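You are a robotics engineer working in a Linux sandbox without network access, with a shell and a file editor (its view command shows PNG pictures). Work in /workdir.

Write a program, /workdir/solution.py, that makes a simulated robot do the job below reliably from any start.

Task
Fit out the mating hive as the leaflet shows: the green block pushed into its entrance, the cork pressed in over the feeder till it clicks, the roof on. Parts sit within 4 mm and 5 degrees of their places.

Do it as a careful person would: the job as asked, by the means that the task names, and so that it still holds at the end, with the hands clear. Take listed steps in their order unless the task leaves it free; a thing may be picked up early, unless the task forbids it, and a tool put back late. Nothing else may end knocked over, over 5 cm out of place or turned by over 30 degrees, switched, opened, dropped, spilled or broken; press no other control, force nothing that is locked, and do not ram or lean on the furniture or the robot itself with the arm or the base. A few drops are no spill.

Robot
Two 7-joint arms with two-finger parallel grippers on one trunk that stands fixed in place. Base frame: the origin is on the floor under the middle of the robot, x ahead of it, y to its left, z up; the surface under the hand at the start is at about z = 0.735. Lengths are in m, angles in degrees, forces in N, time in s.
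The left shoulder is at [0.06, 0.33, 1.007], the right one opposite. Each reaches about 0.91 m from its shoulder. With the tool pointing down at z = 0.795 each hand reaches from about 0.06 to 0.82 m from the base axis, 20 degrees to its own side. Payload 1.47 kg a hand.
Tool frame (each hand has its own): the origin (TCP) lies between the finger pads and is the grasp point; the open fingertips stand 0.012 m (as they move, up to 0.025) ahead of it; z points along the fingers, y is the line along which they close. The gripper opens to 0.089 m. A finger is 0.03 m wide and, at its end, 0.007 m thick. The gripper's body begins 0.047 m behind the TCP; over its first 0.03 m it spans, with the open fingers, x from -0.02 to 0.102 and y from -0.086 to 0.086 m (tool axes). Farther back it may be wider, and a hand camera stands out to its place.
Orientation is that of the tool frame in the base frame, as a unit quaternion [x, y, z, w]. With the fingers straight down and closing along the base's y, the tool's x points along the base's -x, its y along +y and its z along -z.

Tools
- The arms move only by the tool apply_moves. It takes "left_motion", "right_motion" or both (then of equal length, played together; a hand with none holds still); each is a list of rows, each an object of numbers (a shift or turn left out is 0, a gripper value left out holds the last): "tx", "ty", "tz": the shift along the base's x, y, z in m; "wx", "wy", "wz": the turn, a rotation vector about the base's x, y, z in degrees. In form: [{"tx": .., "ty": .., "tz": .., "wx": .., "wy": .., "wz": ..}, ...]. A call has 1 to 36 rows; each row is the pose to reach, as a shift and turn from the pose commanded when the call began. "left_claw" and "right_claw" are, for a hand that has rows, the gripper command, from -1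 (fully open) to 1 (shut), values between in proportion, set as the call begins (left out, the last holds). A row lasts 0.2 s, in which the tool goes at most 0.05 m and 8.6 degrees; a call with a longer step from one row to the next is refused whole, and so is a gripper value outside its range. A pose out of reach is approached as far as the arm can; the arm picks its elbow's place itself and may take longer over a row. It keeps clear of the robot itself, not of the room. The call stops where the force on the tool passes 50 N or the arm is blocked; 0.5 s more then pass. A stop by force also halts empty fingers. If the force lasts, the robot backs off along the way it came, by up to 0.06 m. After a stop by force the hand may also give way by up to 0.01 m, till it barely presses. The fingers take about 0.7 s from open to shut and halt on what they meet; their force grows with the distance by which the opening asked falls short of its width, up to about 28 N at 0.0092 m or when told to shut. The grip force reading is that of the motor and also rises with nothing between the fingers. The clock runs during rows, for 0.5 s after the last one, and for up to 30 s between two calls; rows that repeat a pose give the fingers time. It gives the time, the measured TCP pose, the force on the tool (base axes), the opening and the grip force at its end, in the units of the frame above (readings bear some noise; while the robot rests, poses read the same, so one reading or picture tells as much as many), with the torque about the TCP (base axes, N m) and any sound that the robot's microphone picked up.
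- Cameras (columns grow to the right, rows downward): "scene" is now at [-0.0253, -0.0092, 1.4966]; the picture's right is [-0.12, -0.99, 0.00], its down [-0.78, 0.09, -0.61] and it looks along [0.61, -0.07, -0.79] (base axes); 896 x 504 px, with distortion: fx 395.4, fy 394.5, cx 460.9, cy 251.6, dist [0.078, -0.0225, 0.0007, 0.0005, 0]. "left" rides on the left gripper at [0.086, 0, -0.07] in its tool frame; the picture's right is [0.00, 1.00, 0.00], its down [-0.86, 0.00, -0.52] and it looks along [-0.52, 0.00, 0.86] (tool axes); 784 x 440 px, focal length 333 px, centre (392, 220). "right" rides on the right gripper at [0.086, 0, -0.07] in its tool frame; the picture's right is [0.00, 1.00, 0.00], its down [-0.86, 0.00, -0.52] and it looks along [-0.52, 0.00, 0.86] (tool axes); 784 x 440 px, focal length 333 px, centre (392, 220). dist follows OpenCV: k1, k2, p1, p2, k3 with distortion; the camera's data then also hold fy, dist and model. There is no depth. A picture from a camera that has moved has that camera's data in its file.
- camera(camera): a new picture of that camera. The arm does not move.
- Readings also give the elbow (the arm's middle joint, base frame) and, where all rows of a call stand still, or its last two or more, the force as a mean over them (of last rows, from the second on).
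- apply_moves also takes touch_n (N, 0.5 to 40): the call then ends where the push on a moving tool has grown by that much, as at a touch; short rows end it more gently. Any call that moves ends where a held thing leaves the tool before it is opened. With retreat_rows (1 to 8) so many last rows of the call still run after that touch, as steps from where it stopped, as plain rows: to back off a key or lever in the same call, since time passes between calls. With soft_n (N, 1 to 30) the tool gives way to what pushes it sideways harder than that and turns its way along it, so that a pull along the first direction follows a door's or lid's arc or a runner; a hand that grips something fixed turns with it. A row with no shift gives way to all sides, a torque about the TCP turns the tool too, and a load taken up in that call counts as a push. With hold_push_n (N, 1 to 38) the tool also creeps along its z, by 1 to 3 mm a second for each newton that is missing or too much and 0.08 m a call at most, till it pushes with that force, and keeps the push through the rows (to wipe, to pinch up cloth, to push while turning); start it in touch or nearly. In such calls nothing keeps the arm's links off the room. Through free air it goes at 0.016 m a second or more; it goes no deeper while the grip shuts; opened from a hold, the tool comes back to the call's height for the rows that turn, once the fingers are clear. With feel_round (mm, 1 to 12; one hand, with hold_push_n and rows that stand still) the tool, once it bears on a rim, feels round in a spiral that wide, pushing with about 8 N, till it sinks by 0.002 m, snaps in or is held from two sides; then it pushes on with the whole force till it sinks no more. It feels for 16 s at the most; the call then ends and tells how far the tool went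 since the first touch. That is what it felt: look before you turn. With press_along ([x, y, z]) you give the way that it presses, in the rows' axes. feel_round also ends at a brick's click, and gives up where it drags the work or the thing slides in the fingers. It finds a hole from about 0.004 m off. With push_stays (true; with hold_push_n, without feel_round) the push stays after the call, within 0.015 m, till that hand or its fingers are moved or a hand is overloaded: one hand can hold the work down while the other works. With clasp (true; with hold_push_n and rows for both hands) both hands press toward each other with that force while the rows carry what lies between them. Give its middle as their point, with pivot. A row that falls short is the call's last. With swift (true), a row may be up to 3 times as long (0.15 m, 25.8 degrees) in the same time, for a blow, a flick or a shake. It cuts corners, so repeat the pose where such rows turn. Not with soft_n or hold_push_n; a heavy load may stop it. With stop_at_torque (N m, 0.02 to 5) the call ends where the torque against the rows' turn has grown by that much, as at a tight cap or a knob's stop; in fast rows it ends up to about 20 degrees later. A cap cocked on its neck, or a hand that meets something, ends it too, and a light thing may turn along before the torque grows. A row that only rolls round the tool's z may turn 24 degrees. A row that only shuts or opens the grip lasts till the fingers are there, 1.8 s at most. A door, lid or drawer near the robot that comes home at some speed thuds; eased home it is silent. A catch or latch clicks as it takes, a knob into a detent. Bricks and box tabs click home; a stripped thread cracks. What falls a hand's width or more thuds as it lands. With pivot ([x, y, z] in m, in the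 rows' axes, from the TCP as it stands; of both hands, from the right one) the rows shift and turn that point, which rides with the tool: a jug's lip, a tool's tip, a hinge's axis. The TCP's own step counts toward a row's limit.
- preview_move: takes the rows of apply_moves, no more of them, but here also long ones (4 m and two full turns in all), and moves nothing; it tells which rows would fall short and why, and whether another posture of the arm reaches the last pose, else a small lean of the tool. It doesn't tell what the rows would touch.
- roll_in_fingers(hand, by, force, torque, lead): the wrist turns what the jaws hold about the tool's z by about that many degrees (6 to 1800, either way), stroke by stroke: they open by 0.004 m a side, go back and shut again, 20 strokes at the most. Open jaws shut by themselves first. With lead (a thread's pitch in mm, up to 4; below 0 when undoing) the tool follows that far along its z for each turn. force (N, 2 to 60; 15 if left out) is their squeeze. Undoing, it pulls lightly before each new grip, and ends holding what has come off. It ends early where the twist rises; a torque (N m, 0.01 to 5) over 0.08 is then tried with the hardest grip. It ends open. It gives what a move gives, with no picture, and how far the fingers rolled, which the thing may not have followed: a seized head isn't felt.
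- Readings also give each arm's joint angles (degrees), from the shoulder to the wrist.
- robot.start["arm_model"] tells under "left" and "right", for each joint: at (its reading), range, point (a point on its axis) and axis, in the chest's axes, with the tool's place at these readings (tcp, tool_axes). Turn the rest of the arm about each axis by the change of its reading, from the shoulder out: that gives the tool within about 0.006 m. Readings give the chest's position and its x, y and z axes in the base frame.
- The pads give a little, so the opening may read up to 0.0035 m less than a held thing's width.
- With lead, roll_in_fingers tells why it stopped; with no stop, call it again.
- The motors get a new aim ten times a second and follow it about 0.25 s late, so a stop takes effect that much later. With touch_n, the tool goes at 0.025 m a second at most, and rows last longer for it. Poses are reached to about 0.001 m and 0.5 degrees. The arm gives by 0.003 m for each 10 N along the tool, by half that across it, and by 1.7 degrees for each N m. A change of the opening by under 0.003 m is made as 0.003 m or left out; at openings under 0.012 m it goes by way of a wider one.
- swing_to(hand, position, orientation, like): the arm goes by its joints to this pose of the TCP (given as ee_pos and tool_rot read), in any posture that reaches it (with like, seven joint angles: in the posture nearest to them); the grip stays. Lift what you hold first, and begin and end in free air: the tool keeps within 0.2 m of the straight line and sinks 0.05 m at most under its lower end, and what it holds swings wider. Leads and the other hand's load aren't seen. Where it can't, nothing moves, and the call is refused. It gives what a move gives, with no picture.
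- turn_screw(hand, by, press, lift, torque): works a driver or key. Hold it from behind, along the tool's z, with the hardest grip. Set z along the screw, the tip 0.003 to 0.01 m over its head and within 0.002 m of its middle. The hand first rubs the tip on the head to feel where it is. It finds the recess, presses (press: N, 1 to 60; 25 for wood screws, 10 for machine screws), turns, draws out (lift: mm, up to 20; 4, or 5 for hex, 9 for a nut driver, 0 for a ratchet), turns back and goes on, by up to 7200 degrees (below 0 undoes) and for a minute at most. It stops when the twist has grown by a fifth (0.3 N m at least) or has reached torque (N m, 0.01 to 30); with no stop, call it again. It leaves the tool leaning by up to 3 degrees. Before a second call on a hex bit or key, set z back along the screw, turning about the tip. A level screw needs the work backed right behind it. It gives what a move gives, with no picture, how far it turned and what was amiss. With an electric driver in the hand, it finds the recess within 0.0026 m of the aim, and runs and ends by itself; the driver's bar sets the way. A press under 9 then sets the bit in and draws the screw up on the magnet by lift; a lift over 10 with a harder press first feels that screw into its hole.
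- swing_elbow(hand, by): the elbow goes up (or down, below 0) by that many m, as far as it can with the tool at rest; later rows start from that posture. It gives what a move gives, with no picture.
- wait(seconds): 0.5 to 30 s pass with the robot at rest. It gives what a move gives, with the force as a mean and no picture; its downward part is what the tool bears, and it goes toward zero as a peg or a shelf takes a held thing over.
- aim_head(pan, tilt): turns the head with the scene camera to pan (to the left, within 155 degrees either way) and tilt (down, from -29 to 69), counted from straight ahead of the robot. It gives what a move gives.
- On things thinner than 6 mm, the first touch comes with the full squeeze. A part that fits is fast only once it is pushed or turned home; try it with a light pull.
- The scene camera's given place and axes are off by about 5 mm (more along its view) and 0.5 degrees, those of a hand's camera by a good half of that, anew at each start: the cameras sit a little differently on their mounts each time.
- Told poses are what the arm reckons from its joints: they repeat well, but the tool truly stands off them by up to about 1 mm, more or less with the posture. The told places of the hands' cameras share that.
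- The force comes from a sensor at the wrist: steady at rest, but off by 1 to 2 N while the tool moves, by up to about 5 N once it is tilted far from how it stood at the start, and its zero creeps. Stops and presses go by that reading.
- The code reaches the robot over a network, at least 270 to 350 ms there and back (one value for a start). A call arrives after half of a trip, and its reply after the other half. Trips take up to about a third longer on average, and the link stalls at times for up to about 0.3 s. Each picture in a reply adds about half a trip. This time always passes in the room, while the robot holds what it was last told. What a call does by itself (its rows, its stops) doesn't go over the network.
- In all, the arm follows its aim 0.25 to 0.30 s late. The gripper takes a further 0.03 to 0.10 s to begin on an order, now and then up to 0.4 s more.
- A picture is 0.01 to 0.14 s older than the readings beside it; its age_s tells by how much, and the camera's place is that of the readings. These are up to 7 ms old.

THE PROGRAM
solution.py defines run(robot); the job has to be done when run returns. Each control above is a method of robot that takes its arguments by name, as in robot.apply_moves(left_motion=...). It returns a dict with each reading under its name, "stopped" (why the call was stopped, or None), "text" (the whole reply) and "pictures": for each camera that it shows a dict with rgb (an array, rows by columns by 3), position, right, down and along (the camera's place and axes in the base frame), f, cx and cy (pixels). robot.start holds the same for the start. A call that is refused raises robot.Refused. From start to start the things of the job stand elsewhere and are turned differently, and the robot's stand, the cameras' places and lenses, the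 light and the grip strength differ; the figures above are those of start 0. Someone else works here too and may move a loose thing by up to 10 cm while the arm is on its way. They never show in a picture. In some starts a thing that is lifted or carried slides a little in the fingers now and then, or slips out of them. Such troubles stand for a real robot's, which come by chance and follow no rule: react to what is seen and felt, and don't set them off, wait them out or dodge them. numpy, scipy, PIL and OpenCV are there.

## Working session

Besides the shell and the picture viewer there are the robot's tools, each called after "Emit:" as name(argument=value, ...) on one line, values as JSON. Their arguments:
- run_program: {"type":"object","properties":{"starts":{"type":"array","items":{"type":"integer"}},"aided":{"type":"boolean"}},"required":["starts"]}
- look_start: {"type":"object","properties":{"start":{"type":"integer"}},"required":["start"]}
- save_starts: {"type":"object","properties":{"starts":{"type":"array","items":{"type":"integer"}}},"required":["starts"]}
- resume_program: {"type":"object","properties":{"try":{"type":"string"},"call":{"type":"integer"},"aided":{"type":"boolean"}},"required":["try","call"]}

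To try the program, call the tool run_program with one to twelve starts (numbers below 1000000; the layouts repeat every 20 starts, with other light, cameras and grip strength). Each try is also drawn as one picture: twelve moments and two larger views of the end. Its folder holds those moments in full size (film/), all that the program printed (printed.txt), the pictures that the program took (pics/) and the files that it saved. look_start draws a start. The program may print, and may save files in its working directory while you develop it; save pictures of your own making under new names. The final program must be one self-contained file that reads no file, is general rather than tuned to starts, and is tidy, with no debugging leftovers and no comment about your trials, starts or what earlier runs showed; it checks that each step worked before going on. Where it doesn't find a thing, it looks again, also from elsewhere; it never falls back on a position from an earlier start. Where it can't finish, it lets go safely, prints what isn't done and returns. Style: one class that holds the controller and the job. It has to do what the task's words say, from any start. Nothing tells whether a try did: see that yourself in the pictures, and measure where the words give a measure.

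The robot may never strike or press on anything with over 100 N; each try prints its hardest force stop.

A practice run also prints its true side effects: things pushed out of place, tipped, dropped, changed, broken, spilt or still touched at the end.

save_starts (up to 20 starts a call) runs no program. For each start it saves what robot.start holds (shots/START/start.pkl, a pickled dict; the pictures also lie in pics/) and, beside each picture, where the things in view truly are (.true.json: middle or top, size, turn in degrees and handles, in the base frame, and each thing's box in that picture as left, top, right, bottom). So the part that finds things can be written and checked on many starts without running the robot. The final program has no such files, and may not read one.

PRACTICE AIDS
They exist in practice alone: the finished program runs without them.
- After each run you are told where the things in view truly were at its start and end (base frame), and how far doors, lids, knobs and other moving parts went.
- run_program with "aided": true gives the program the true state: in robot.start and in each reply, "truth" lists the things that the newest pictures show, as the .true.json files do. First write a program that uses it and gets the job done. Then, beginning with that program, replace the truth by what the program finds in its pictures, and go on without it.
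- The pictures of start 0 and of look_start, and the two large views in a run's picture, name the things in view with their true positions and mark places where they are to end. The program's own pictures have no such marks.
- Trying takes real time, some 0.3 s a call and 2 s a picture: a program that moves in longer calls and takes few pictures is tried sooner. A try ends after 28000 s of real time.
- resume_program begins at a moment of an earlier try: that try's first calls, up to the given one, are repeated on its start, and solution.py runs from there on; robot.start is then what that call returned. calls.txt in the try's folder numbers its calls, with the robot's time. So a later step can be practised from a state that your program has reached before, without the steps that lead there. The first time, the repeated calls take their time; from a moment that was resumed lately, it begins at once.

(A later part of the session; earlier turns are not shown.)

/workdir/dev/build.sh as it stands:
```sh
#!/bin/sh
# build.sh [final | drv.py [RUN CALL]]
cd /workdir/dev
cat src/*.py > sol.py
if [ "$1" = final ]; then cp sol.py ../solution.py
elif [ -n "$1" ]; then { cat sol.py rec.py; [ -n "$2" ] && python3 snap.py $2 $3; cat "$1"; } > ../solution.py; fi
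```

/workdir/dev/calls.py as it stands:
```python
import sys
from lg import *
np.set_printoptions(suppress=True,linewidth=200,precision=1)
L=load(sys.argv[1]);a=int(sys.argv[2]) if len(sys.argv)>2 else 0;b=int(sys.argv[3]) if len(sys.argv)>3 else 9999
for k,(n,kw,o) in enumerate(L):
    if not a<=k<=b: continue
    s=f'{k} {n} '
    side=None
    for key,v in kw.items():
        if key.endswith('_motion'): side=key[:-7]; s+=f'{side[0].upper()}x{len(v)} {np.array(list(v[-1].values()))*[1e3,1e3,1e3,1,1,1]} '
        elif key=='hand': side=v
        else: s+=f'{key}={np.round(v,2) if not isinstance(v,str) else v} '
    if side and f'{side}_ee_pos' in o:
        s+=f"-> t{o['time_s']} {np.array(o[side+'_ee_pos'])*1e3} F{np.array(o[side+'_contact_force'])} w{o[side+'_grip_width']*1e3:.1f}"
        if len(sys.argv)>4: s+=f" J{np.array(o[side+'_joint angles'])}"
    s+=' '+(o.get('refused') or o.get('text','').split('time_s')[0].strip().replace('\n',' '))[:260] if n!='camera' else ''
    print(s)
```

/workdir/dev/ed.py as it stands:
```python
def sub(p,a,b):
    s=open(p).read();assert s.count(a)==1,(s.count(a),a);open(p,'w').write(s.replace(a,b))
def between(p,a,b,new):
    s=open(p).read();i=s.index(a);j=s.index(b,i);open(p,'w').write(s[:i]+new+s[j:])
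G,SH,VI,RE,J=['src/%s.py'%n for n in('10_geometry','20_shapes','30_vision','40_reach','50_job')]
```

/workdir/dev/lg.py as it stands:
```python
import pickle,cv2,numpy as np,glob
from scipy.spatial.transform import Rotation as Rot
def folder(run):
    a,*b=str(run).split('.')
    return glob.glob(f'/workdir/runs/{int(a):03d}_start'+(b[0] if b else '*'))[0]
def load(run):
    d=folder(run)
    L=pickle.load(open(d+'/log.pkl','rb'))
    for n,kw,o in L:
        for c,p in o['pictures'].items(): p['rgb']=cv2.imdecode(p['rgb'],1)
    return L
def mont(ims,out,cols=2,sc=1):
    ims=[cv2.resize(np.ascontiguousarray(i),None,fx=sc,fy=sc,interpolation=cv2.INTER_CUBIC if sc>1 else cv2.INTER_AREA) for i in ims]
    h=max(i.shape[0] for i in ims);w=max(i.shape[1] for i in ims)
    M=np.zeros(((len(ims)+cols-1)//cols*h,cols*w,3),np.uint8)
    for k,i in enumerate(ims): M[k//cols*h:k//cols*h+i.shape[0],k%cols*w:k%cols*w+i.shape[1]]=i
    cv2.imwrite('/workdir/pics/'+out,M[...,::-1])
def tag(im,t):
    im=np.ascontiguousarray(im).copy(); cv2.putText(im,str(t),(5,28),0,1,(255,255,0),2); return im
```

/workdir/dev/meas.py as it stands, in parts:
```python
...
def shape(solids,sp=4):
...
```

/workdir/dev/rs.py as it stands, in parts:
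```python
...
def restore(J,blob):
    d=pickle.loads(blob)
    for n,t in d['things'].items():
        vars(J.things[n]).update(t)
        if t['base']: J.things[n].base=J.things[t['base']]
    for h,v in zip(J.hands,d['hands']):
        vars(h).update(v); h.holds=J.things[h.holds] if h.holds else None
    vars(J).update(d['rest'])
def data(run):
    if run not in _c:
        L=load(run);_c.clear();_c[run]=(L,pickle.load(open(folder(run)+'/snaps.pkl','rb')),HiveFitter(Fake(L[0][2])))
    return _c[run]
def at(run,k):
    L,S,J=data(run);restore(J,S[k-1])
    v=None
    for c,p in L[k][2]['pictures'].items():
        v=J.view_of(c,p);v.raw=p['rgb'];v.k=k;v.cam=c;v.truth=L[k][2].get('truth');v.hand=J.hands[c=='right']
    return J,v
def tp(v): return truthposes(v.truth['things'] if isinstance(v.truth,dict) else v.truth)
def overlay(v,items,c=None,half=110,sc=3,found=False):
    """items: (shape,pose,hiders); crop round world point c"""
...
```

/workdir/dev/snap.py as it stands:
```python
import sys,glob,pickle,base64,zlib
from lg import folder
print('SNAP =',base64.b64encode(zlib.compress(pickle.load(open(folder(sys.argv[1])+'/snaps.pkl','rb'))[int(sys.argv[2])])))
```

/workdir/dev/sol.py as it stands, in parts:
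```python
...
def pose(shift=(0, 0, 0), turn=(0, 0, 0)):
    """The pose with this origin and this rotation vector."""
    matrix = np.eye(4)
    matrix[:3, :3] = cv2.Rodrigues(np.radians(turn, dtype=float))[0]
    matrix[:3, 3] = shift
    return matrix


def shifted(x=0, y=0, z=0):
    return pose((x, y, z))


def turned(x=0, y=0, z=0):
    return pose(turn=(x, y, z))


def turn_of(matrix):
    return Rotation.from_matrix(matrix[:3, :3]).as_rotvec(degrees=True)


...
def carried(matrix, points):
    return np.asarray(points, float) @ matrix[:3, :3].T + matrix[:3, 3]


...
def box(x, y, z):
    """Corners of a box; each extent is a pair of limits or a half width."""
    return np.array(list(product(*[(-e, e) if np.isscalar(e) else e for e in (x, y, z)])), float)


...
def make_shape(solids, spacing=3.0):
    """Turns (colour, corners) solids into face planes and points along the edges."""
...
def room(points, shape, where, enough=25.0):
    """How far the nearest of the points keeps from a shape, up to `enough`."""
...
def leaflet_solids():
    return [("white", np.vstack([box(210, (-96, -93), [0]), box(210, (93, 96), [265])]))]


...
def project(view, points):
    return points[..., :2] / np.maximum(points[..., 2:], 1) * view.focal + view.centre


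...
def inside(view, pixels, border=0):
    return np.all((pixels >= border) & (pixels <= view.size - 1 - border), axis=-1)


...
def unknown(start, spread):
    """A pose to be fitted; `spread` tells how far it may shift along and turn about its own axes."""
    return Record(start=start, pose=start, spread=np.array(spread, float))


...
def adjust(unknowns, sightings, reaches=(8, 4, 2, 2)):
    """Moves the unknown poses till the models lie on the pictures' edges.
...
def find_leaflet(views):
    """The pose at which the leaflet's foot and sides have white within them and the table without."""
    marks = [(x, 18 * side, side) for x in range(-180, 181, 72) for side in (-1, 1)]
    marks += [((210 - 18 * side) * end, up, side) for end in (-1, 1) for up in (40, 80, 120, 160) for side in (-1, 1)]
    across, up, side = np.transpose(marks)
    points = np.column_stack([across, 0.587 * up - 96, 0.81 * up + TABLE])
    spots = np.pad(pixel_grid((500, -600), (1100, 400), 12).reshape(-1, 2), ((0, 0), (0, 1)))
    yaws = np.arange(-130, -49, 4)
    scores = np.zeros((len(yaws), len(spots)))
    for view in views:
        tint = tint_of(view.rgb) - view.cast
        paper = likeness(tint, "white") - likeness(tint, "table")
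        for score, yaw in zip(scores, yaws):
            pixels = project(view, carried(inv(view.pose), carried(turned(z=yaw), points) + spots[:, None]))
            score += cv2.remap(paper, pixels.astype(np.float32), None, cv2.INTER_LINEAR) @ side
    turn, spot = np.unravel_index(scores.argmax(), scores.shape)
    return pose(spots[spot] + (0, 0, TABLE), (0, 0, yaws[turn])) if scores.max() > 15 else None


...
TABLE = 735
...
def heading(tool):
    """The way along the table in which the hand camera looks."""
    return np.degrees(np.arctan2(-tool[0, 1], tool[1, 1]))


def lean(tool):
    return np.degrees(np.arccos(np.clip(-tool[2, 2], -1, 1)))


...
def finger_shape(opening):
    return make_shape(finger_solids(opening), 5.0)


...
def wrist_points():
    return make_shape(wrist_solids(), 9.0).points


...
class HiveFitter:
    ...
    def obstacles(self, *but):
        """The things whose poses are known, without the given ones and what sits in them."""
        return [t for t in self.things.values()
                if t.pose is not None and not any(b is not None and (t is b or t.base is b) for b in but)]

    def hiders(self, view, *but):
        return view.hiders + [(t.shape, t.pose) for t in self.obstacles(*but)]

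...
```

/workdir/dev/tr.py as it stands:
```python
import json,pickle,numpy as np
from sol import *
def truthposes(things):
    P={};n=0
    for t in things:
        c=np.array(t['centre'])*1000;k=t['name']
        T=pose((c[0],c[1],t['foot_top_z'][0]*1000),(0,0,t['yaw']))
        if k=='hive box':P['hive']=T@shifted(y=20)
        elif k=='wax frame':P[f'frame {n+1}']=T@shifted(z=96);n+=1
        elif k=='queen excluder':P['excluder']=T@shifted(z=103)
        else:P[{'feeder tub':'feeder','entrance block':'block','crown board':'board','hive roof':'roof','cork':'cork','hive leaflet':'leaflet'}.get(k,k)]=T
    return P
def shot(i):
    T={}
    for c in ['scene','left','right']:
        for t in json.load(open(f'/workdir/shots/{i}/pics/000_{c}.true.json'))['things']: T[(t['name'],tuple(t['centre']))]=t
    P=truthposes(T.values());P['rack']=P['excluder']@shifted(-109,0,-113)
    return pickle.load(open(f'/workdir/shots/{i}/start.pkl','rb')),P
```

```bash
cd /workdir/dev; export OMP_NUM_THREADS=1 OPENBLAS_NUM_THREADS=1; head -30 ../runs/014_start15/dev.txt | cut -c1-300; python3 calls.py 14.15 14 36;  python3 calls.py 14.15 60 72
```

```text
14 t29 survey cpu 27 hive err 1.1 -1.5 0.2 yaw -0.3 tilt 0; rack no truth; leaflet err 1.5 -3.4 -0.5 yaw -0.3 tilt 0; block err -0.4 -0.1 0.0 yaw -0.4 tilt 0; feeder err -1.3 -0.1 -0.0 yaw 0.9 tilt 0; board err 1.3 -1.2 -0.1 yaw -0.1 tilt 0; cork err -0.0 -0.5 0.0 yaw 6.3 tilt 0; roof err 1.5 -1.3 0
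14 t29 PLAN block : block right lean 0 cost 2.6 to [332.1 -42.4 735.0 | 0.0 0.0 135.0] cpu 2
   16 t61 obs block moved 1.4 0.4 sh 0.91 col 0.83 n 133 err 0.7 -0.9 0.0 yaw 0.0 tilt 0
   19 t72 took w58.1 [-0.1 -0.1 -0.1]
   22 t77 held [-0.2 0.3 0.6 | -0.1 -0.4 0.0] 0.91/80 0.92/81 w58.1 err 0.8 0.1 0.5 yaw -0.1 tilt 0
   24 t86 let go at [157.5 194.1 0.2 | -0.2 -0.1 46.2] [0.3 0.  0.5]
27 t91 PLAN block : block right lean 16 cost 2.2  cpu 1
   29 t93 obs block moved 0.8 0.5 sh 0.90 col 0.90 n 129 err 0.3 -0.3 0.1 yaw -0.5 tilt 0
!! SETBACK 33 the fingers missed the block
45 t128 survey cpu 3 hive err 0.1 0.6 1.0 yaw -0.3 tilt 0; rack no truth; leaflet err 1.5 -3.4 -0.5 yaw -0.3 tilt 0; block err -1.1 0.2 0.1 yaw 0.4 tilt 0; feeder err -1.5 -0.1 -0.1 yaw 0.8 tilt 0; board err -0.7 -1.0 -0.1 yaw -0.2 tilt 0; cork err -0.8 -0.1 0.0 yaw 8.4 tilt 0; roof err 1.3 -1.1 0.6
45 t128 PLAN block : block left lean 0 cost 3.7 to [332.1 -42.4 735.0 | 0.0 0.0 135.0] cpu 1
   48 t140 obs block moved 0.6 0.8 sh 0.94 col 0.88 n 125 err -0.6 -0.2 0.1 yaw -0.4 tilt 0
   51 t151 took w38.0 [0.3 0.  0.1]
   54 t155 held [-2.0 -0.4 2.7 | 0.1 -2.1 -0.0] 0.42/24 0.74/42 w38.0 err -1.5 2.0 -2.2 yaw -0.0 tilt 0
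   57 t165 let go at [155.8 191.9 -2.3 | 0.1 0.3 46.3] [ 0.4 -0.2  0.4]
60 t170 PLAN block : block right lean 16 cost 1.9  cpu 1
   63 t180 obs block moved 3.4 0.4 sh 0.85 col 0.80 n 123 err 0.0 -1.2 0.0 yaw -0.4 tilt 0
   66 t190 took w58.1 [ 0.5 -0.4 -0.4]
   69 t196 held [-0.4 0.1 0.6 | -0.1 0.3 0.1] 0.66/59 0.84/75 w58.1 err 0.2 -0.5 -0.9 yaw -0.2 tilt 0
   69 t196 obs hive moved 2.2 0.1 sh 0.92 col 0.94 n 599 err 1.0 -1.0 -0.1 yaw -0.3 tilt 0
!! SETBACK 71 the hand met something on its way down
78 t215 survey cpu 1 hive err -0.2 0.2 0.7 yaw -0.3 tilt 0; rack no truth; leaflet err 0.5 -3.4 -0.5 yaw -0.3 tilt 0; block err 0.0 -1.2 -1.0 yaw -0.1 tilt 16; feeder err -1.7 -0.0 -0.1 yaw 0.8 tilt 0; board err -0.9 -0.9 -0.3 yaw -0.2 tilt 0; cork err -1.0 0.6 -0.0 yaw 8.9 tilt 0; roof err 1.3 -1.1
78 t215 PLAN block : block right lean 16 cost 0.7  cpu 0
   81 t222 held [-0.3 0.2 0.1 | -0.1 0.1 -0.0] 0.64/57 0.81/72 w58.1 err 0.3 -0.5 -0.8 yaw -0.5 tilt 0
   81 t222 obs hive moved 1.9 0.1 sh 0.92 col 0.95 n 602 err 1.3 -0.7 0.1 yaw -0.3 tilt 0
!! SETBACK 83 the hand met something on its way down
90 t241 survey cpu 1 hive err -0.1 0.4 0.7 yaw -0.3 tilt 0; rack no truth; leaflet err -0.5 -3.4 -0.5 yaw -0.3 tilt 0; block err -0.1 -0.4 -1.1 yaw -0.3 tilt 16; feeder err -1.5 0.2 -0.1 yaw 0.9 tilt 0; board err -0.6 -1.5 -0.3 yaw -0.2 tilt 0; cork err -1.0 -0.5 0.0 yaw 8.1 tilt 0; roof err 1.3 -1.
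90 t241 PLAN block : block right lean 16 cost 0.8  cpu 0
   93 t248 held [-0.1 0.1 0.1 | -0.0 0.0 -0.0] 0.69/61 0.83/74 w58.1 err -0.9 -0.1 -0.3 yaw -0.1 tilt 0
   93 t248 obs hive moved 1.9 0.1 sh 0.89 col 0.94 n 578 err 1.1 -0.9 0.1 yaw -0.3 tilt 0
14 camera camera=right 
15 apply_moves right_claw=-1.0 Rx12 [-213.   295.1 -231.1   -1.    31.7  -35.4] -> t61.1 [330.2 -57.6 904.2] F[ 0.1 -0.6 -0.3] w88.8 
16 camera camera=right 
17 apply_moves right_claw=-0.8 Rx4 [ 0.6 -1.4  1.2 -0.  -0.   0.4] -> t63.3 [330.9 -58.9 904.7] F[ 0.1  0.  -0.4] w79.9 
18 apply_moves touch_n=4.0 Rx29 [   0.     0.  -143.6    0.     0.    -0. ] -> t70.0 [331.6 -59.9 761.6] F[-0.2 -0.2  0. ] w79.9 
19 apply_moves right_claw=1.0 Rx1 [ 0.  0.  0.  0.  0. -0.] -> t72.0 [331.6 -59.  761.3] F[-0.1 -0.1 -0.1] w58.1 
20 apply_moves Rx8 [  0.    0.  143.6   0.    0.   -0. ] -> t74.4 [331.  -59.2 905.5] F[ 0.   0.2 -0.5] w58.1 
21 apply_moves Rx9 [ 5.2 22.4  0.   0.  -0.1 61. ] -> t77.2 [336.5 -36.4 905.7] F[-0.1  0.1 -0.2] w58.1 
22 camera camera=right 
23 apply_moves Rx1 [-0.3  0.5 -0.7  0.3 -0.2  0. ] -> t78.8 [336.8 -36.6 904.4] F[ 0.   0.  -0.5] w58.1 
24 apply_moves touch_n=3 Rx30 [   0.     0.  -147.1    0.     0.     0. ] -> t85.9 [336.2 -35.9 761.6] F[0.3 0.  0.5] w58.1 
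25 apply_moves right_claw=-0.42 Rx1 [0. 0. 0. 0. 0. 0.] -> t87.1 [336.2 -35.9 761.6] F[ 0.  -0.1 -0.2] w62.7 
26 apply_moves Rx3 [ 0.  0. 30.  0.  0.  0.] -> t88.6 [336.1 -36.4 791.7] F[ 0.2  0.  -0.1] w62.7 
27 apply_moves Rx6 [  0.    0.  112.8   0.    0.    0. ] -> t90.6 [335.8 -36.7 904.9] F[0. 0. 0.] w62.7 
28 apply_moves right_claw=-1.0 Rx6 [  8.6   8.2   0.  -11.7  11.6   0. ] -> t93.4 [344.9 -28.1 903.9] F[ 0.7 -0.4 -0.4] w88.8 
29 camera camera=right 
30 apply_moves right_claw=-0.8 Rx4 [-0.7 -0.4 -0.2 -0.   0.  -0.5] -> t95.6 [343.7 -28.6 904. ] F[ 0.5 -0.2 -0.5] w79.9 
31 apply_moves touch_n=4.0 Rx28 [   0.    0. -140.    0.   -0.    0.] -> t102.1 [344.  -28.8 764. ] F[ 0.4 -0.4 -0.3] w79.9 
32 apply_moves right_claw=1.0 Rx1 [ 0.  0.  0.  0. -0.  0.] -> t103.7 [344.  -28.8 764.2] F[ 0.4 -0.3 -0.2] w0.0 
33 apply_moves right_claw=-0.8 Rx1 [ 0.  0.  0.  0. -0.  0.] -> t105.4 [344.  -28.9 764.2] F[ 0.5 -0.4 -0.3] w79.9 
34 apply_moves Rx7 [  0.   0. 140.   0.  -0.   0.] -> t107.7 [344.  -28.7 904.2] F[ 0.4 -0.3 -0.8] w79.9 
35 apply_moves right_claw=-1.0 Rx15 [ -15.5 -501.6  175.7    6.2  -15.2  -44.2] -> t111.6 [ 327.8 -530.9 1079.4] F[ 0.5  0.2 -0.2] w88.8 
36 camera camera=scene 
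60 apply_moves Lx6 [  0.    0.  112.2  -0.   -0.    0. ] -> t169.9 [332.1 -44.  904.4] F[ 0.3 -0.2 -0.2] w42.9 
61 apply_moves left_claw=-1.0 Lx17 [ -2.9 573.8 174.9   1.    2.3  45. ] -> t175.6 [ 330.1  529.  1080. ] F[ 0.3  0.  -0.1] w88.8 
62 apply_moves right_claw=-1.0 Rx15 [  16.2  501.7 -174.9   -6.3   15.2   44.7] -> t179.6 [344.5 -27.9 904.8] F[ 0.5 -0.2 -0.3] w88.8 
63 camera camera=right 
64 apply_moves right_claw=-0.8 Rx4 [ 2.7 -2.3  0.2 -0.   0.  -0.4] -> t181.8 [346.8 -30.1 904.7] F[ 0.  -0.4 -0.5] w79.9 
65 apply_moves touch_n=4.0 Rx29 [   0.     0.  -140.8    0.     0.    -0. ] -> t188.5 [347.5 -30.1 764.4] F[ 0.4 -0.2 -0.4] w79.9 
66 apply_moves right_claw=1.0 Rx1 [ 0.  0.  0.  0.  0. -0.] -> t190.5 [347.2 -30.4 764.1] F[ 0.5 -0.4 -0.4] w58.1 
67 apply_moves Rx8 [  0.    0.  141.9   0.    0.   -0. ] -> t192.9 [346.9 -30.8 906.2] F[ 0.3 -0.6 -1.1] w58.1 
68 apply_moves Rx10 [ 262.6 -207.9   -0.    -0.     0.   -45.9] -> t195.8 [ 609.8 -237.9  905.8] F[ 0.2 -0.8 -0.6] w58.1 
69 camera camera=right 
70 apply_moves Rx1 [23.5 -1.9 -0.3  0.1  0.2  0. ] -> t197.7 [ 633.5 -240.   906.4] F[ 0.1 -0.7 -0.4] w58.1 
71 apply_moves touch_n=4.0 Rx25 [   0.     0.  -123.2   -0.    -0.     0. ] -> t203.3 [ 634.2 -240.3  798. ] F[-0.5 -0.2  0.1] w58.1 
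72 apply_moves Rx6 [  0.    0.  107.9  -0.   -0.    0. ] -> t205.4 [ 633.8 -240.8  905.9] F[-0.4 -0.6 -0.9] w58.1 
```

```bash
cd /workdir/dev; export OMP_NUM_THREADS=1 OPENBLAS_NUM_THREADS=1; cat > x.py <<'E'
from rs import *
L,S,J=data('14.15')
J,v=at('14.15',69);P=tp(v)
restore(J,S[71]);h=J.hands[1]
print(h.pose, lean(h.pose), heading(h.pose))
for nm,pts in(('fingers',finger_shape(58).points),('wrist',wrist_points())):
  for t in J.obstacles():
    p=carried(h.pose,pts);r=room(p,t.shape,t.pose,40)
    if r<40:
        k=np.argmin([room(q[None],t.shape,t.pose,40) for q in p]);print(nm,t.name,round(r,1),pts[k])
print(J.leaflet.pose,P['leaflet'])
print([t for t in v.truth if 'leaf' in t['name']] if isinstance(v.truth,list) else [t for t in v.truth['things'] if 'leaf' in t['name']])
print(L[71][2]['right_wrist_torque'],L[71][2]['text'][:300], L[71][2]['right_joint angles'],L[71][2]['right_elbow'])
E
python3 x.py; ls ../runs/014_start15/ ../runs/014_start15/film
```

```text
[[   0.96   -0.02   -0.28  634.56]
 [  -0.02   -1.      0.   -241.19]
 [  -0.28    0.     -0.96  797.84]
 [   0.      0.      0.      1.  ]] 15.984231286578385 178.84898740669436
fingers hive 24.6 [-16.3  -33.45  18.  ]
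fingers block 0.2 [ 2.53 29.4  20.2 ]
wrist hive 28.3 [-41.25 -19.   -82.  ]
wrist leaflet 17.5 [105.  10. -82.]
[[  -0.08    1.      0.    794.42]
 [  -1.     -0.08   -0.   -261.26]
 [  -0.     -0.      1.    735.03]
 [   0.      0.      0.      1.  ]] [[  -0.07    1.      0.    793.  ]
 [  -1.     -0.07   -0.   -258.  ]
 [  -0.      0.      1.    735.  ]
 [   0.      0.      0.      1.  ]]
[{'name': 'hive leaflet', 'centre': [0.793, -0.258, 0.868], 'size': [0.42, 0.193, 0.265], 'yaw': -94.0, 'tilt': 0, 'foot_top_z': [0.735, 1.0]}]
[0.06, -0.11, 0.02] time_s: 203.3
left_ee_pos: [0.33, 0.5291, 1.08]
left_tool_rot: [1.0, -0.001, 0.0, 0.002]
left_contact_force: [0.3, 0.3, -0.2]
left_wrist_torque: [-0.05, 0.05, -0.01]
left_grip_width: 0.0888
left_finger_force: 0.1
left_joint angles: [-18.9, -28.6, -13.3, 124.4, -6.2, 83.7, -30.0]
left_elbow: [-0.0341 [15.0, 45.8, -10.2, 77.3, 9.9, 73.7, 3.8] [0.3, -0.2752, 1.174]
../runs/014_start15/:
calls.txt
dev.txt
film
film.png
log.pkl
pics
printed.txt
snaps.pkl
solution.py

../runs/014_start15/film:
00_0s.png
01_14s.png
02_27s.png
03_77s.png
04_102s.png
05_119s.png
06_135s.png
07_165s.png
08_203s.png
09_232s.png
10_248s.png
11_283s.png
```

```bash
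cd /workdir/dev; export OMP_NUM_THREADS=1 OPENBLAS_NUM_THREADS=1; cat > x.py <<'E'
from rs import *
L,S,J=data('14.15')
ims=[cv2.imread('../runs/014_start15/film/08_203s.png')[...,::-1]]
print(ims[0].shape)
J,v=at('14.15',73) if L[73][0]=='camera' else at('14.15',next(k for k in range(73,90) if L[k][0]=='camera'))
ims.append(overlay(v,[(J.leaflet.shape,J.leaflet.pose,[])],carried(J.leaflet.pose,J.leaflet.shape.middle),(150,100),3))
mont(ims,'a.png',2)
for k in (71,83,95,107): print(L[k][2]['right_ee_pos'],L[k][2]['right_contact_force'],L[k][2]['right_wrist_torque'],L[k][2]['stopped'])
E
python3 x.py
```

```text
(400, 640, 3)
[0.6342, -0.2403, 0.798] [-0.5, -0.2, 0.1] [0.06, -0.11, 0.02] stopped in row 24 (right hand): the force on the tool changed by as much as was asked; the commanded pose now lies on the row's line, as far along as the tool got
[0.6336, -0.2404, 0.799] [0.0, -0.8, -0.5] [0.13, 0.04, -0.04] stopped in row 23 (right hand): the force on the tool changed by as much as was asked; the commanded pose now lies on the row's line, as far along as the tool got
[0.633, -0.241, 0.797] [-0.1, -0.9, -0.9] [0.13, 0.04, -0.04] stopped in row 24 (right hand): the force on the tool changed by as much as was asked; the commanded pose now lies on the row's line, as far along as the tool got
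[0.6341, -0.2402, 0.7957] [-0.7, -0.6, 0.4] [0.08, -0.1, -0.02] stopped in row 25 (right hand): the force on the tool changed by as much as was asked; the commanded pose now lies on the row's line, as far along as the tool got
```

View /workdir/pics/a.png

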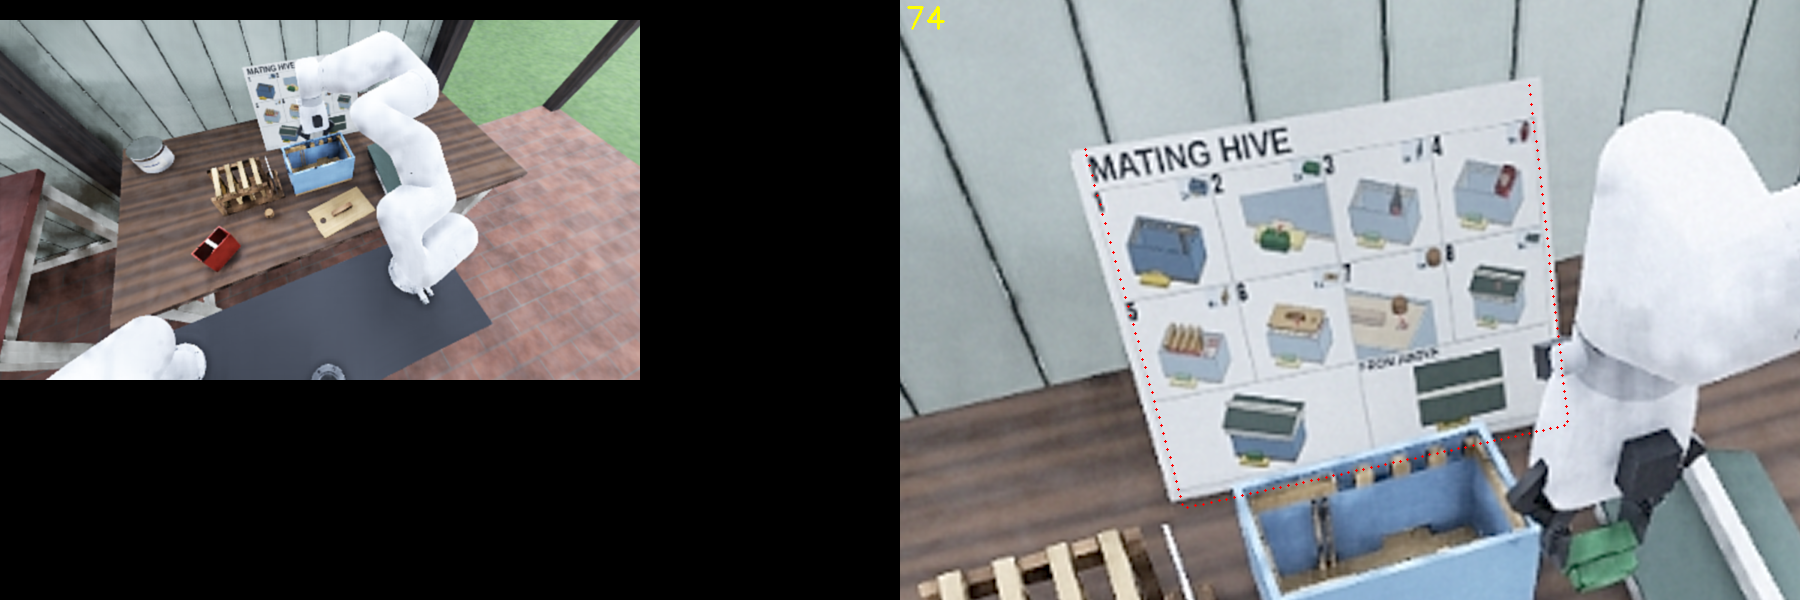

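```bash
cd /workdir/dev; export OMP_NUM_THREADS=1 OPENBLAS_NUM_THREADS=1; cat > x.py <<'E'
from rs import *
L,S,J=data('14.15')
V=[]
for k in range(4,110):
    if L[k][0]=='camera' and k>14:
        J,v=at('14.15',k)
        T=J.leaflet.pose
        top=carried(inv(v.pose)@T,[(-210,95,265),(210,95,265),(-210,-95,0),(210,-95,0)]);px=project(v,top)
        n=inside(v,px)
        if n[:2].any() and v.cam!='scene': V.append(v);print(k,v.cam,v.pose[:3,3],n)
ims=[overlay(v,[(J.leaflet.shape,J.leaflet.pose,[])],None,(392,220),1) for v in V[:4]]
mont(ims,'a.png',2)
E
python3 x.py
```

```text
Traceback (most recent call last):
  File "/workdir/dev/x.py", line 5, in <module>
    if L[k][0]=='camera' and k>14:
       ~^^^
IndexError: list index out of range
```

View /workdir/pics/a.png

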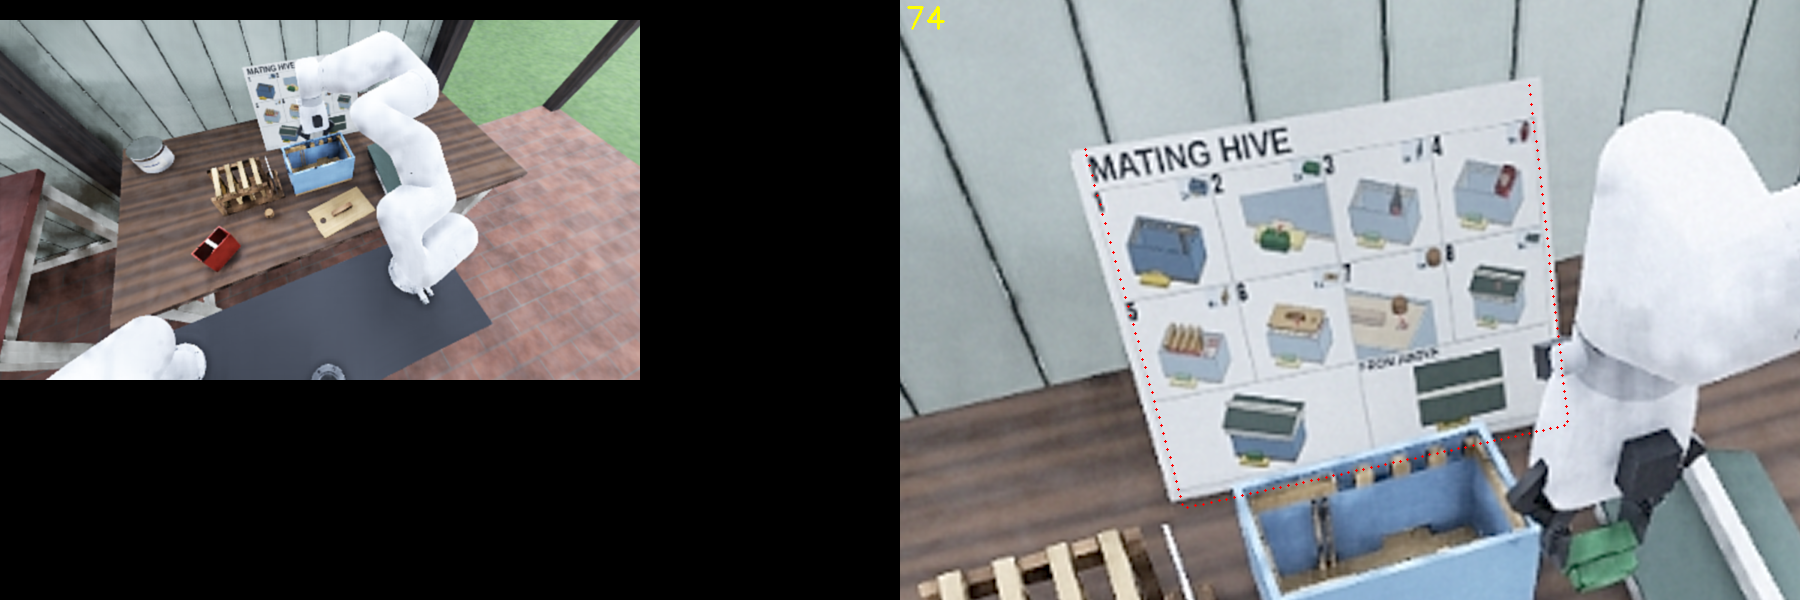

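```bash
cd /workdir/dev; export OMP_NUM_THREADS=1 OPENBLAS_NUM_THREADS=1; cat > r.sh <<'E'
#!/bin/sh
cd /workdir/dev; export OMP_NUM_THREADS=1 OPENBLAS_NUM_THREADS=1; rm -f /workdir/pics/a.png; ./build.sh; python3 "$@"
E
chmod +x r.sh; cat > x.py <<'E'
from rs import *
L,S,J=data('14.15')
V=[]
for k in range(15,len(L)):
    if L[k][0]=='camera':
        J,v=at('14.15',k)
        T=J.leaflet.pose
        top=carried(inv(v.pose)@T,[(-210,95,265),(210,95,265),(-210,-95,0),(210,-95,0)]);px=project(v,top)
        n=inside(v,px)
        if n.any() and v.cam!='scene': V.append(v);print(k,v.cam,v.pose[:3,3],n)
ims=[overlay(v,[(J.leaflet.shape,J.leaflet.pose,[])],None,(392,220),1) for v in V[:4]]
mont(ims,'a.png',2)
E
./r.sh x.py | head -8
```

```text
38 left [ 470.46  192.75 1238.58] [False False  True False]
40 left [ 580.37  190.25 1238.98] [False False  True  True]
43 right [ 469.87 -344.51 1233.35] [False False  True  True]
45 right [ 580.12 -343.66 1233.26] [False False  True  True]
76 left [ 470.66  192.04 1238.47] [False False  True False]
78 left [ 580.37  191.14 1239.38] [False False  True  True]
88 left [ 472.35  189.36 1238.48] [False False  True False]
90 left [ 579.17  190.36 1238.88] [False False  True  True]
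```

View /workdir/pics/a.png

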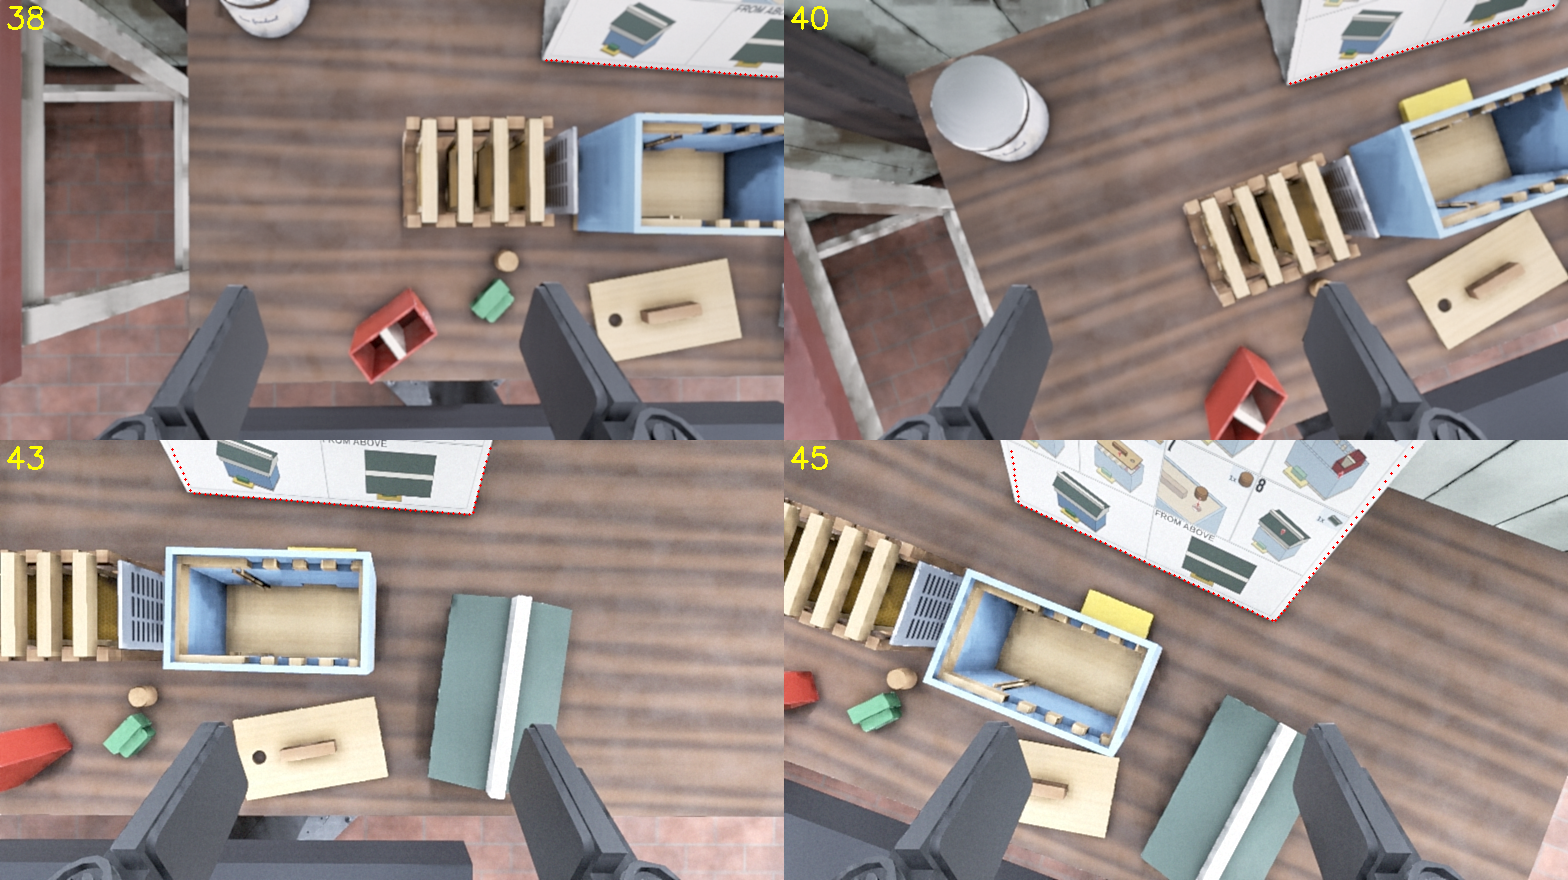

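```bash
cd /workdir/dev; cat > x.py <<'E'
from rs import *
for run in ('14.15','14.14','14.8'):
  L,S,J=data(run)
  V=[]
  for k in range(15,min(len(L),130)):
    if L[k][0]=='camera':
        J,v=at(run,k)
        if v.cam!='scene' and v.pose[2,3]>1200: V.append(v)
  T=J.leaflet.pose@shifted(y=-96)
  sh=make_shape([("white",box(210,(0,3),(0,290)))],8)
  u=unknown(T@turned(x=-30),(5,5,1,10,.1,1))
  r=adjust([u],[(v,sh,[inv(v.pose),u],J.hiders(v,J.leaflet)) for v in V],(14,8,4,2))
  D=inv(T)@u.pose
  print(D[:3,3],turn_of(D),u.doubt,[x.count for x in r])
E
./r.sh x.py | head -8
```

```text
[-2.7  -1.11  3.89] [-29.49   0.04   0.11] [0.3  0.47 0.38 0.5  0.09 0.12] [29, 14, 72, 94, 45, 52, 44, 52, 44, 53]
[-1.28 -0.11  4.85] [-28.98   0.02   0.15] [0.51 0.38 0.38 0.37 0.09 0.1 ] [62, 63, 27, 10, 62, 63]
[-3.2  -1.95  5.46] [-29.61   0.03   0.15] [0.11 0.25 0.25 0.19 0.07 0.08] [79, 99, 79, 100, 79, 100, 79, 100]
```

```bash
cd /workdir/dev; python3 - <<'E'
from ed import *
sub(SH,"box(210, (-96, -93), [0]), box(210, (93, 96), [265])","box(210, (-97, -92), [4]), box(210, (53, 58), [265])")
sub(VI,"0.587 * up - 96, 0.81 * up + TABLE","0.5 * up - 97, 0.866 * up + TABLE + 4")
E
sed -n '/PLAN frame 3/,$p' ../runs/014_start2/dev.txt | grep -v "^   [0-9]* t[0-9]* took" | cut -c1-170 | head -70
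```

```text
144 t335 PLAN frame 3 : frame 3 left lean 30 cost 1.9  cpu 0
   147 t343 obs frame 3 moved 2.7 0.1 sh 0.85 col 0.92 n 216 err -0.4 0.6 -0.1 yaw -0.1 tilt 0
   153 t354 held [-0.2 0.2 -0.1 | -0.0 -0.0 0.0] 1.00/6 1.00/6 w15.9 err -0.6 0.5 3.2 yaw -0.3 tilt 1
   153 t354 obs hive moved 2.1 0.1 sh 0.68 col 0.79 n 734 err -0.4 1.0 0.5 yaw -0.4 tilt 0
   156 t362 held [-0.1 0.0 -0.0 | 0.0 -0.0 -0.0] 1.00/6 1.00/6 w15.9 err -0.7 0.2 2.8 yaw 0.1 tilt 1
   158 t368 let go at [-15.8 0.5 121.6 | -0.6 -0.3 -179.4] [-0.2 -0.3  0. ]
   162 t372 inspect [-14.7 0.6 121.3 | -0.6 -0.3 -179.4] err -1.2 1.2 5.5 yaw 0.2 tilt 0 | hive err -0.0 0.8 0.1 yaw -0.4 tilt 0
!! SETBACK 162 the frame 3 doesn't sit right
173 t393 survey cpu 5 hive err -1.9 1.1 0.0 yaw -0.4 tilt 0; rack no truth; leaflet no truth; frame 3 err 2.1 -3.4 5.6 yaw 0.2 tilt 0; board err -2.3 0.1 0.1 yaw 0.4 tilt
!! SETBACK 173 there is no room to fit the frame 3
184 t423 survey cpu 5 hive err 0.8 -1.0 0.9 yaw -0.5 tilt 0; rack no truth; leaflet no truth; frame 3 err 7.5 -2.6 5.6 yaw 0.2 tilt 0; board err 0.4 -0.2 0.1 yaw 0.5 tilt
184 t423 PLAN frame 3 : frame 3 right lean 0 cost 1.6  cpu 0
   186 t432 obs frame 3 moved 4.2 0.2 sh 0.60 col 0.84 n 103 err 6.2 1.3 5.6 yaw 0.4 tilt 0
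   192 t442 held [-1.9 -0.0 5.3 | 0.1 -2.2 0.0] 0.50/10 0.90/18 w15.9 err 1.6 -0.5 0.3 yaw 0.4 tilt 0
   192 t442 obs hive moved 0.6 0.2 sh 0.82 col 0.76 n 1045 err 0.6 -1.4 0.7 yaw -0.3 tilt 0
   196 t450 held [-0.1 0.2 0.1 | -0.0 0.0 0.2] 0.71/10 0.56/10 w15.9 err 1.7 -1.4 0.2 yaw 0.2 tilt 2
   201 t456 held [0.1 -0.0 -0.3 | 0.2 -0.7 -0.2] 0.85/17 0.85/17 w15.9 err 2.5 -0.8 0.5 yaw -0.2 tilt 1
   201 t456 obs hive moved 0.4 0.1 sh 0.84 col 0.72 n 1061 err 0.8 -1.4 0.6 yaw -0.4 tilt 0
   204 t463 held [-0.0 0.1 0.0 | -0.0 0.0 0.1] 0.64/9 0.56/10 w15.9 err 2.2 -1.5 -0.3 yaw 0.2 tilt 2
   209 t470 held [0.1 0.0 -0.1 | 0.2 -0.3 -0.0] 0.90/18 0.90/18 w15.9 err 2.0 -0.4 -0.0 yaw -0.3 tilt 2
   209 t470 obs hive moved 0.3 0.1 sh 0.83 col 0.69 n 1078 err 0.7 -1.2 0.5 yaw -0.3 tilt 0
   212 t477 held [-3.8 -0.2 -3.1 | 0.1 4.2 -0.3] 0.53/8 0.93/13 w15.9 err 3.4 -0.6 2.7 yaw 0.0 tilt 2
   217 t484 held [-0.1 0.0 0.3 | 0.0 0.2 -0.0] 0.70/14 0.90/18 w15.9 err 3.3 -0.2 2.4 yaw 0.6 tilt 2
   217 t484 obs hive moved 0.8 0.2 sh 0.83 col 0.68 n 1049 err 1.0 -1.7 0.4 yaw -0.5 tilt 0
   220 t490 held [1.0 0.0 -0.3 | -0.0 -0.2 -0.0] 0.79/11 1.00/14 w15.9 err 3.6 0.2 2.5 yaw 0.2 tilt 2
   222 t496 let go at [-15.2 -1.1 119.7 | 0.1 0.1 179.7] [-0.5 -0.1  0.4]
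   226 t500 inspect [-14.4 -1.4 117.9 | -0.2 0.2 179.5] err 3.3 0.0 2.3 yaw 0.0 tilt 0 | hive err 0.8 -1.4 0.5 yaw 0.5 tilt 0
226 t500 PLAN frame 4 : frame 4 left lean 15 cost 1.3  cpu 0
   229 t510 obs frame 4 moved 2.6 0.1 sh 0.79 col 0.94 n 200 err -0.1 0.6 0.0 yaw -0.1 tilt 0
   235 t522 held [0.0 0.2 0.0 | -0.0 0.0 -0.1] 1.00/6 1.00/6 w15.9 err 0.3 0.5 -0.3 yaw -0.3 tilt 0
   235 t522 obs hive moved 2.0 0.1 sh 0.74 col 0.78 n 868 err -0.2 0.2 0.1 yaw 0.5 tilt 0
   238 t529 held [0.0 -0.1 0.0 | -0.0 0.0 0.1] 1.00/6 1.00/6 w15.9 err -0.3 0.5 0.3 yaw -0.4 tilt 0
   240 t535 let go at [18.3 0.4 116.4 | -0.2 -0.4 -179.8] [-0.7  0.4  0.3]
   245 t541 inspect [18.2 0.9 116.2 | -0.2 -0.5 -179.8] err -0.1 0.2 0.5 yaw -0.3 tilt 0 | hive err -0.3 -0.1 0.3 yaw 0.4 tilt 0
245 t541 PLAN board : board right lean 0 cost 0.7  cpu 0
   248 t552 obs board moved 0.9 0.1 sh 0.93 col 0.94 n 261 err 0.6 -1.0 0.6 yaw 0.4 tilt 0
   255 t572 held [-0.1 0.2 7.0 | -0.3 -1.2 -0.0] 0.07/3 0.88/37 w18.0 err 0.1 -0.9 -1.3 yaw 0.4 tilt 0
   255 t572 obs hive moved 2.3 0.2 sh 0.66 col 0.73 n 414 err 1.0 -2.1 0.7 yaw 0.2 tilt 0
   259 t581 let go at [0.5 -0.1 116.2 | 0.1 -0.2 0.3] [-0.2  0.2 -0.1]
   263 t585 inspect [0.8 -0.5 117.1 | -0.0 0.1 -0.1] err 0.7 -0.8 0.2 yaw 0.3 tilt 0 | hive err 1.1 -2.2 1.0 yaw 0.4 tilt 0
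263 t585 PLAN cork : cork left lean 0 cost 0.7  cpu 0
   266 t596 obs cork moved 1.3 0.2 sh 0.76 col 0.83 n 65 err 0.1 0.4 -0.0 yaw 2.0 tilt 0
   REFUSED 273 swing_to it found no way there; nothing moved
!! SETBACK 273 the arm doesn't get there
279 t623 survey cpu 2 hive err 0.9 -2.0 1.3 yaw 0.5 tilt 0; rack no truth; leaflet no truth; cork err 0.2 0.4 0.1 yaw 0.9 tilt 1; roof err 0.2 -0.8 1.0 yaw 0.1 tilt 0
279 t623 PLAN cork : cork left lean 0 cost 0.5  cpu 0
   282 t634 held [0.1 0.0 0.1 | -0.0 0.0 -0.0] 0.47/17 0.44/16 w29.6 err 0.3 0.3 0.5 yaw 1.5 tilt 1
   282 t634 obs hive moved 1.9 0.4 sh 0.58 col 0.95 n 182 err -0.5 -0.8 0.9 yaw 0.2 tilt 0
   285 t642 let go at [78.0 -0.8 118.2 | 0.4 0.1 180.0] [-0.3  0.   1. ]
   HEARD 293 snap
   296 t659 inspect [77.2 -0.8 117.9 | 0.3 0.1 180.0] err -0.1 -0.1 0.9 yaw 1.2 tilt 0 | hive err -0.5 -0.3 0.9 yaw 0.2 tilt 0
296 t659 PLAN roof : roof right lean 0 cost 0.5  cpu 0
   299 t669 obs roof moved 0.7 0.1 sh 0.98 col 0.87 n 205 err 0.2 -1.5 0.8 yaw 0.1 tilt 0
   305 t683 held [0.1 0.3 0.3 | 0.2 0.7 0.1] 0.50/3 1.00/6 w18.0 err 1.3 -0.6 3.0 yaw -0.1 tilt 0
!! SETBACK 305 the hive isn't where it was
311 t696 survey cpu 11 hive err -1.5 0.7 0.9 yaw 0.4 tilt 0; rack no truth; leaflet no truth; roof err 1.3 -1.7 2.5 yaw -0.0 tilt 0
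311 t696 PLAN roof : roof right lean 1 cost 0.2  cpu 0
   314 t714 held [-0.0 0.0 -0.0 | 0.1 -0.0 0.0] 1.00/6 1.00/6 w18.0 err 0.4 -0.7 3.4 yaw -0.6 tilt 1
!! SETBACK 314 the hive isn't where it was
320 t727 survey cpu 11 hive err -1.7 0.9 0.9 yaw 0.4 tilt 0; rack no truth; leaflet no truth; roof err 1.5 -1.3 2.9 yaw 0.1 tilt 0
320 t727 PLAN roof : roof right lean 1 cost 0.2  cpu 0
   323 t745 held [0.0 0.1 0.0 | 0.5 -0.0 -0.0] 1.00/6 1.00/6 w18.0 err 0.4 -0.1 2.3 yaw -0.6 tilt 1
!! SETBACK 323 the hive isn't where it was
329 t758 survey cpu 11 hive err -1.7 0.7 0.9 yaw 0.4 tilt 0; rack no truth; leaflet no truth; roof err 0.5 -2.0 2.4 yaw 0.2 tilt 0
329 t758 PLAN roof : roof right lean 1 cost 0.2  cpu 0
   332 t776 held [0.0 -0.0 0.0 | 0.1 0.0 -0.2] 0.50/3 0.50/3 w18.0 err 0.5 -0.0 2.3 yaw 0.3 tilt 1
!! SETBACK 332 the hive isn't where it was
338 t790 survey cpu 13 hive err -1.5 0.7 0.9 yaw 0.4 tilt 0; rack no truth; leaflet no truth; roof err 1.8 -0.3 2.9 yaw -0.1 tilt 0
338 t790 PLAN roof : roof right lean 1 cost 0.2  cpu 0
   341 t810 held [0.0 -0.4 0.0 | -0.2 0.0 -0.3] 0.83/5 0.83/5 w18.0 err -0.5 -0.7 2.1 yaw -0.2 tilt 1
```

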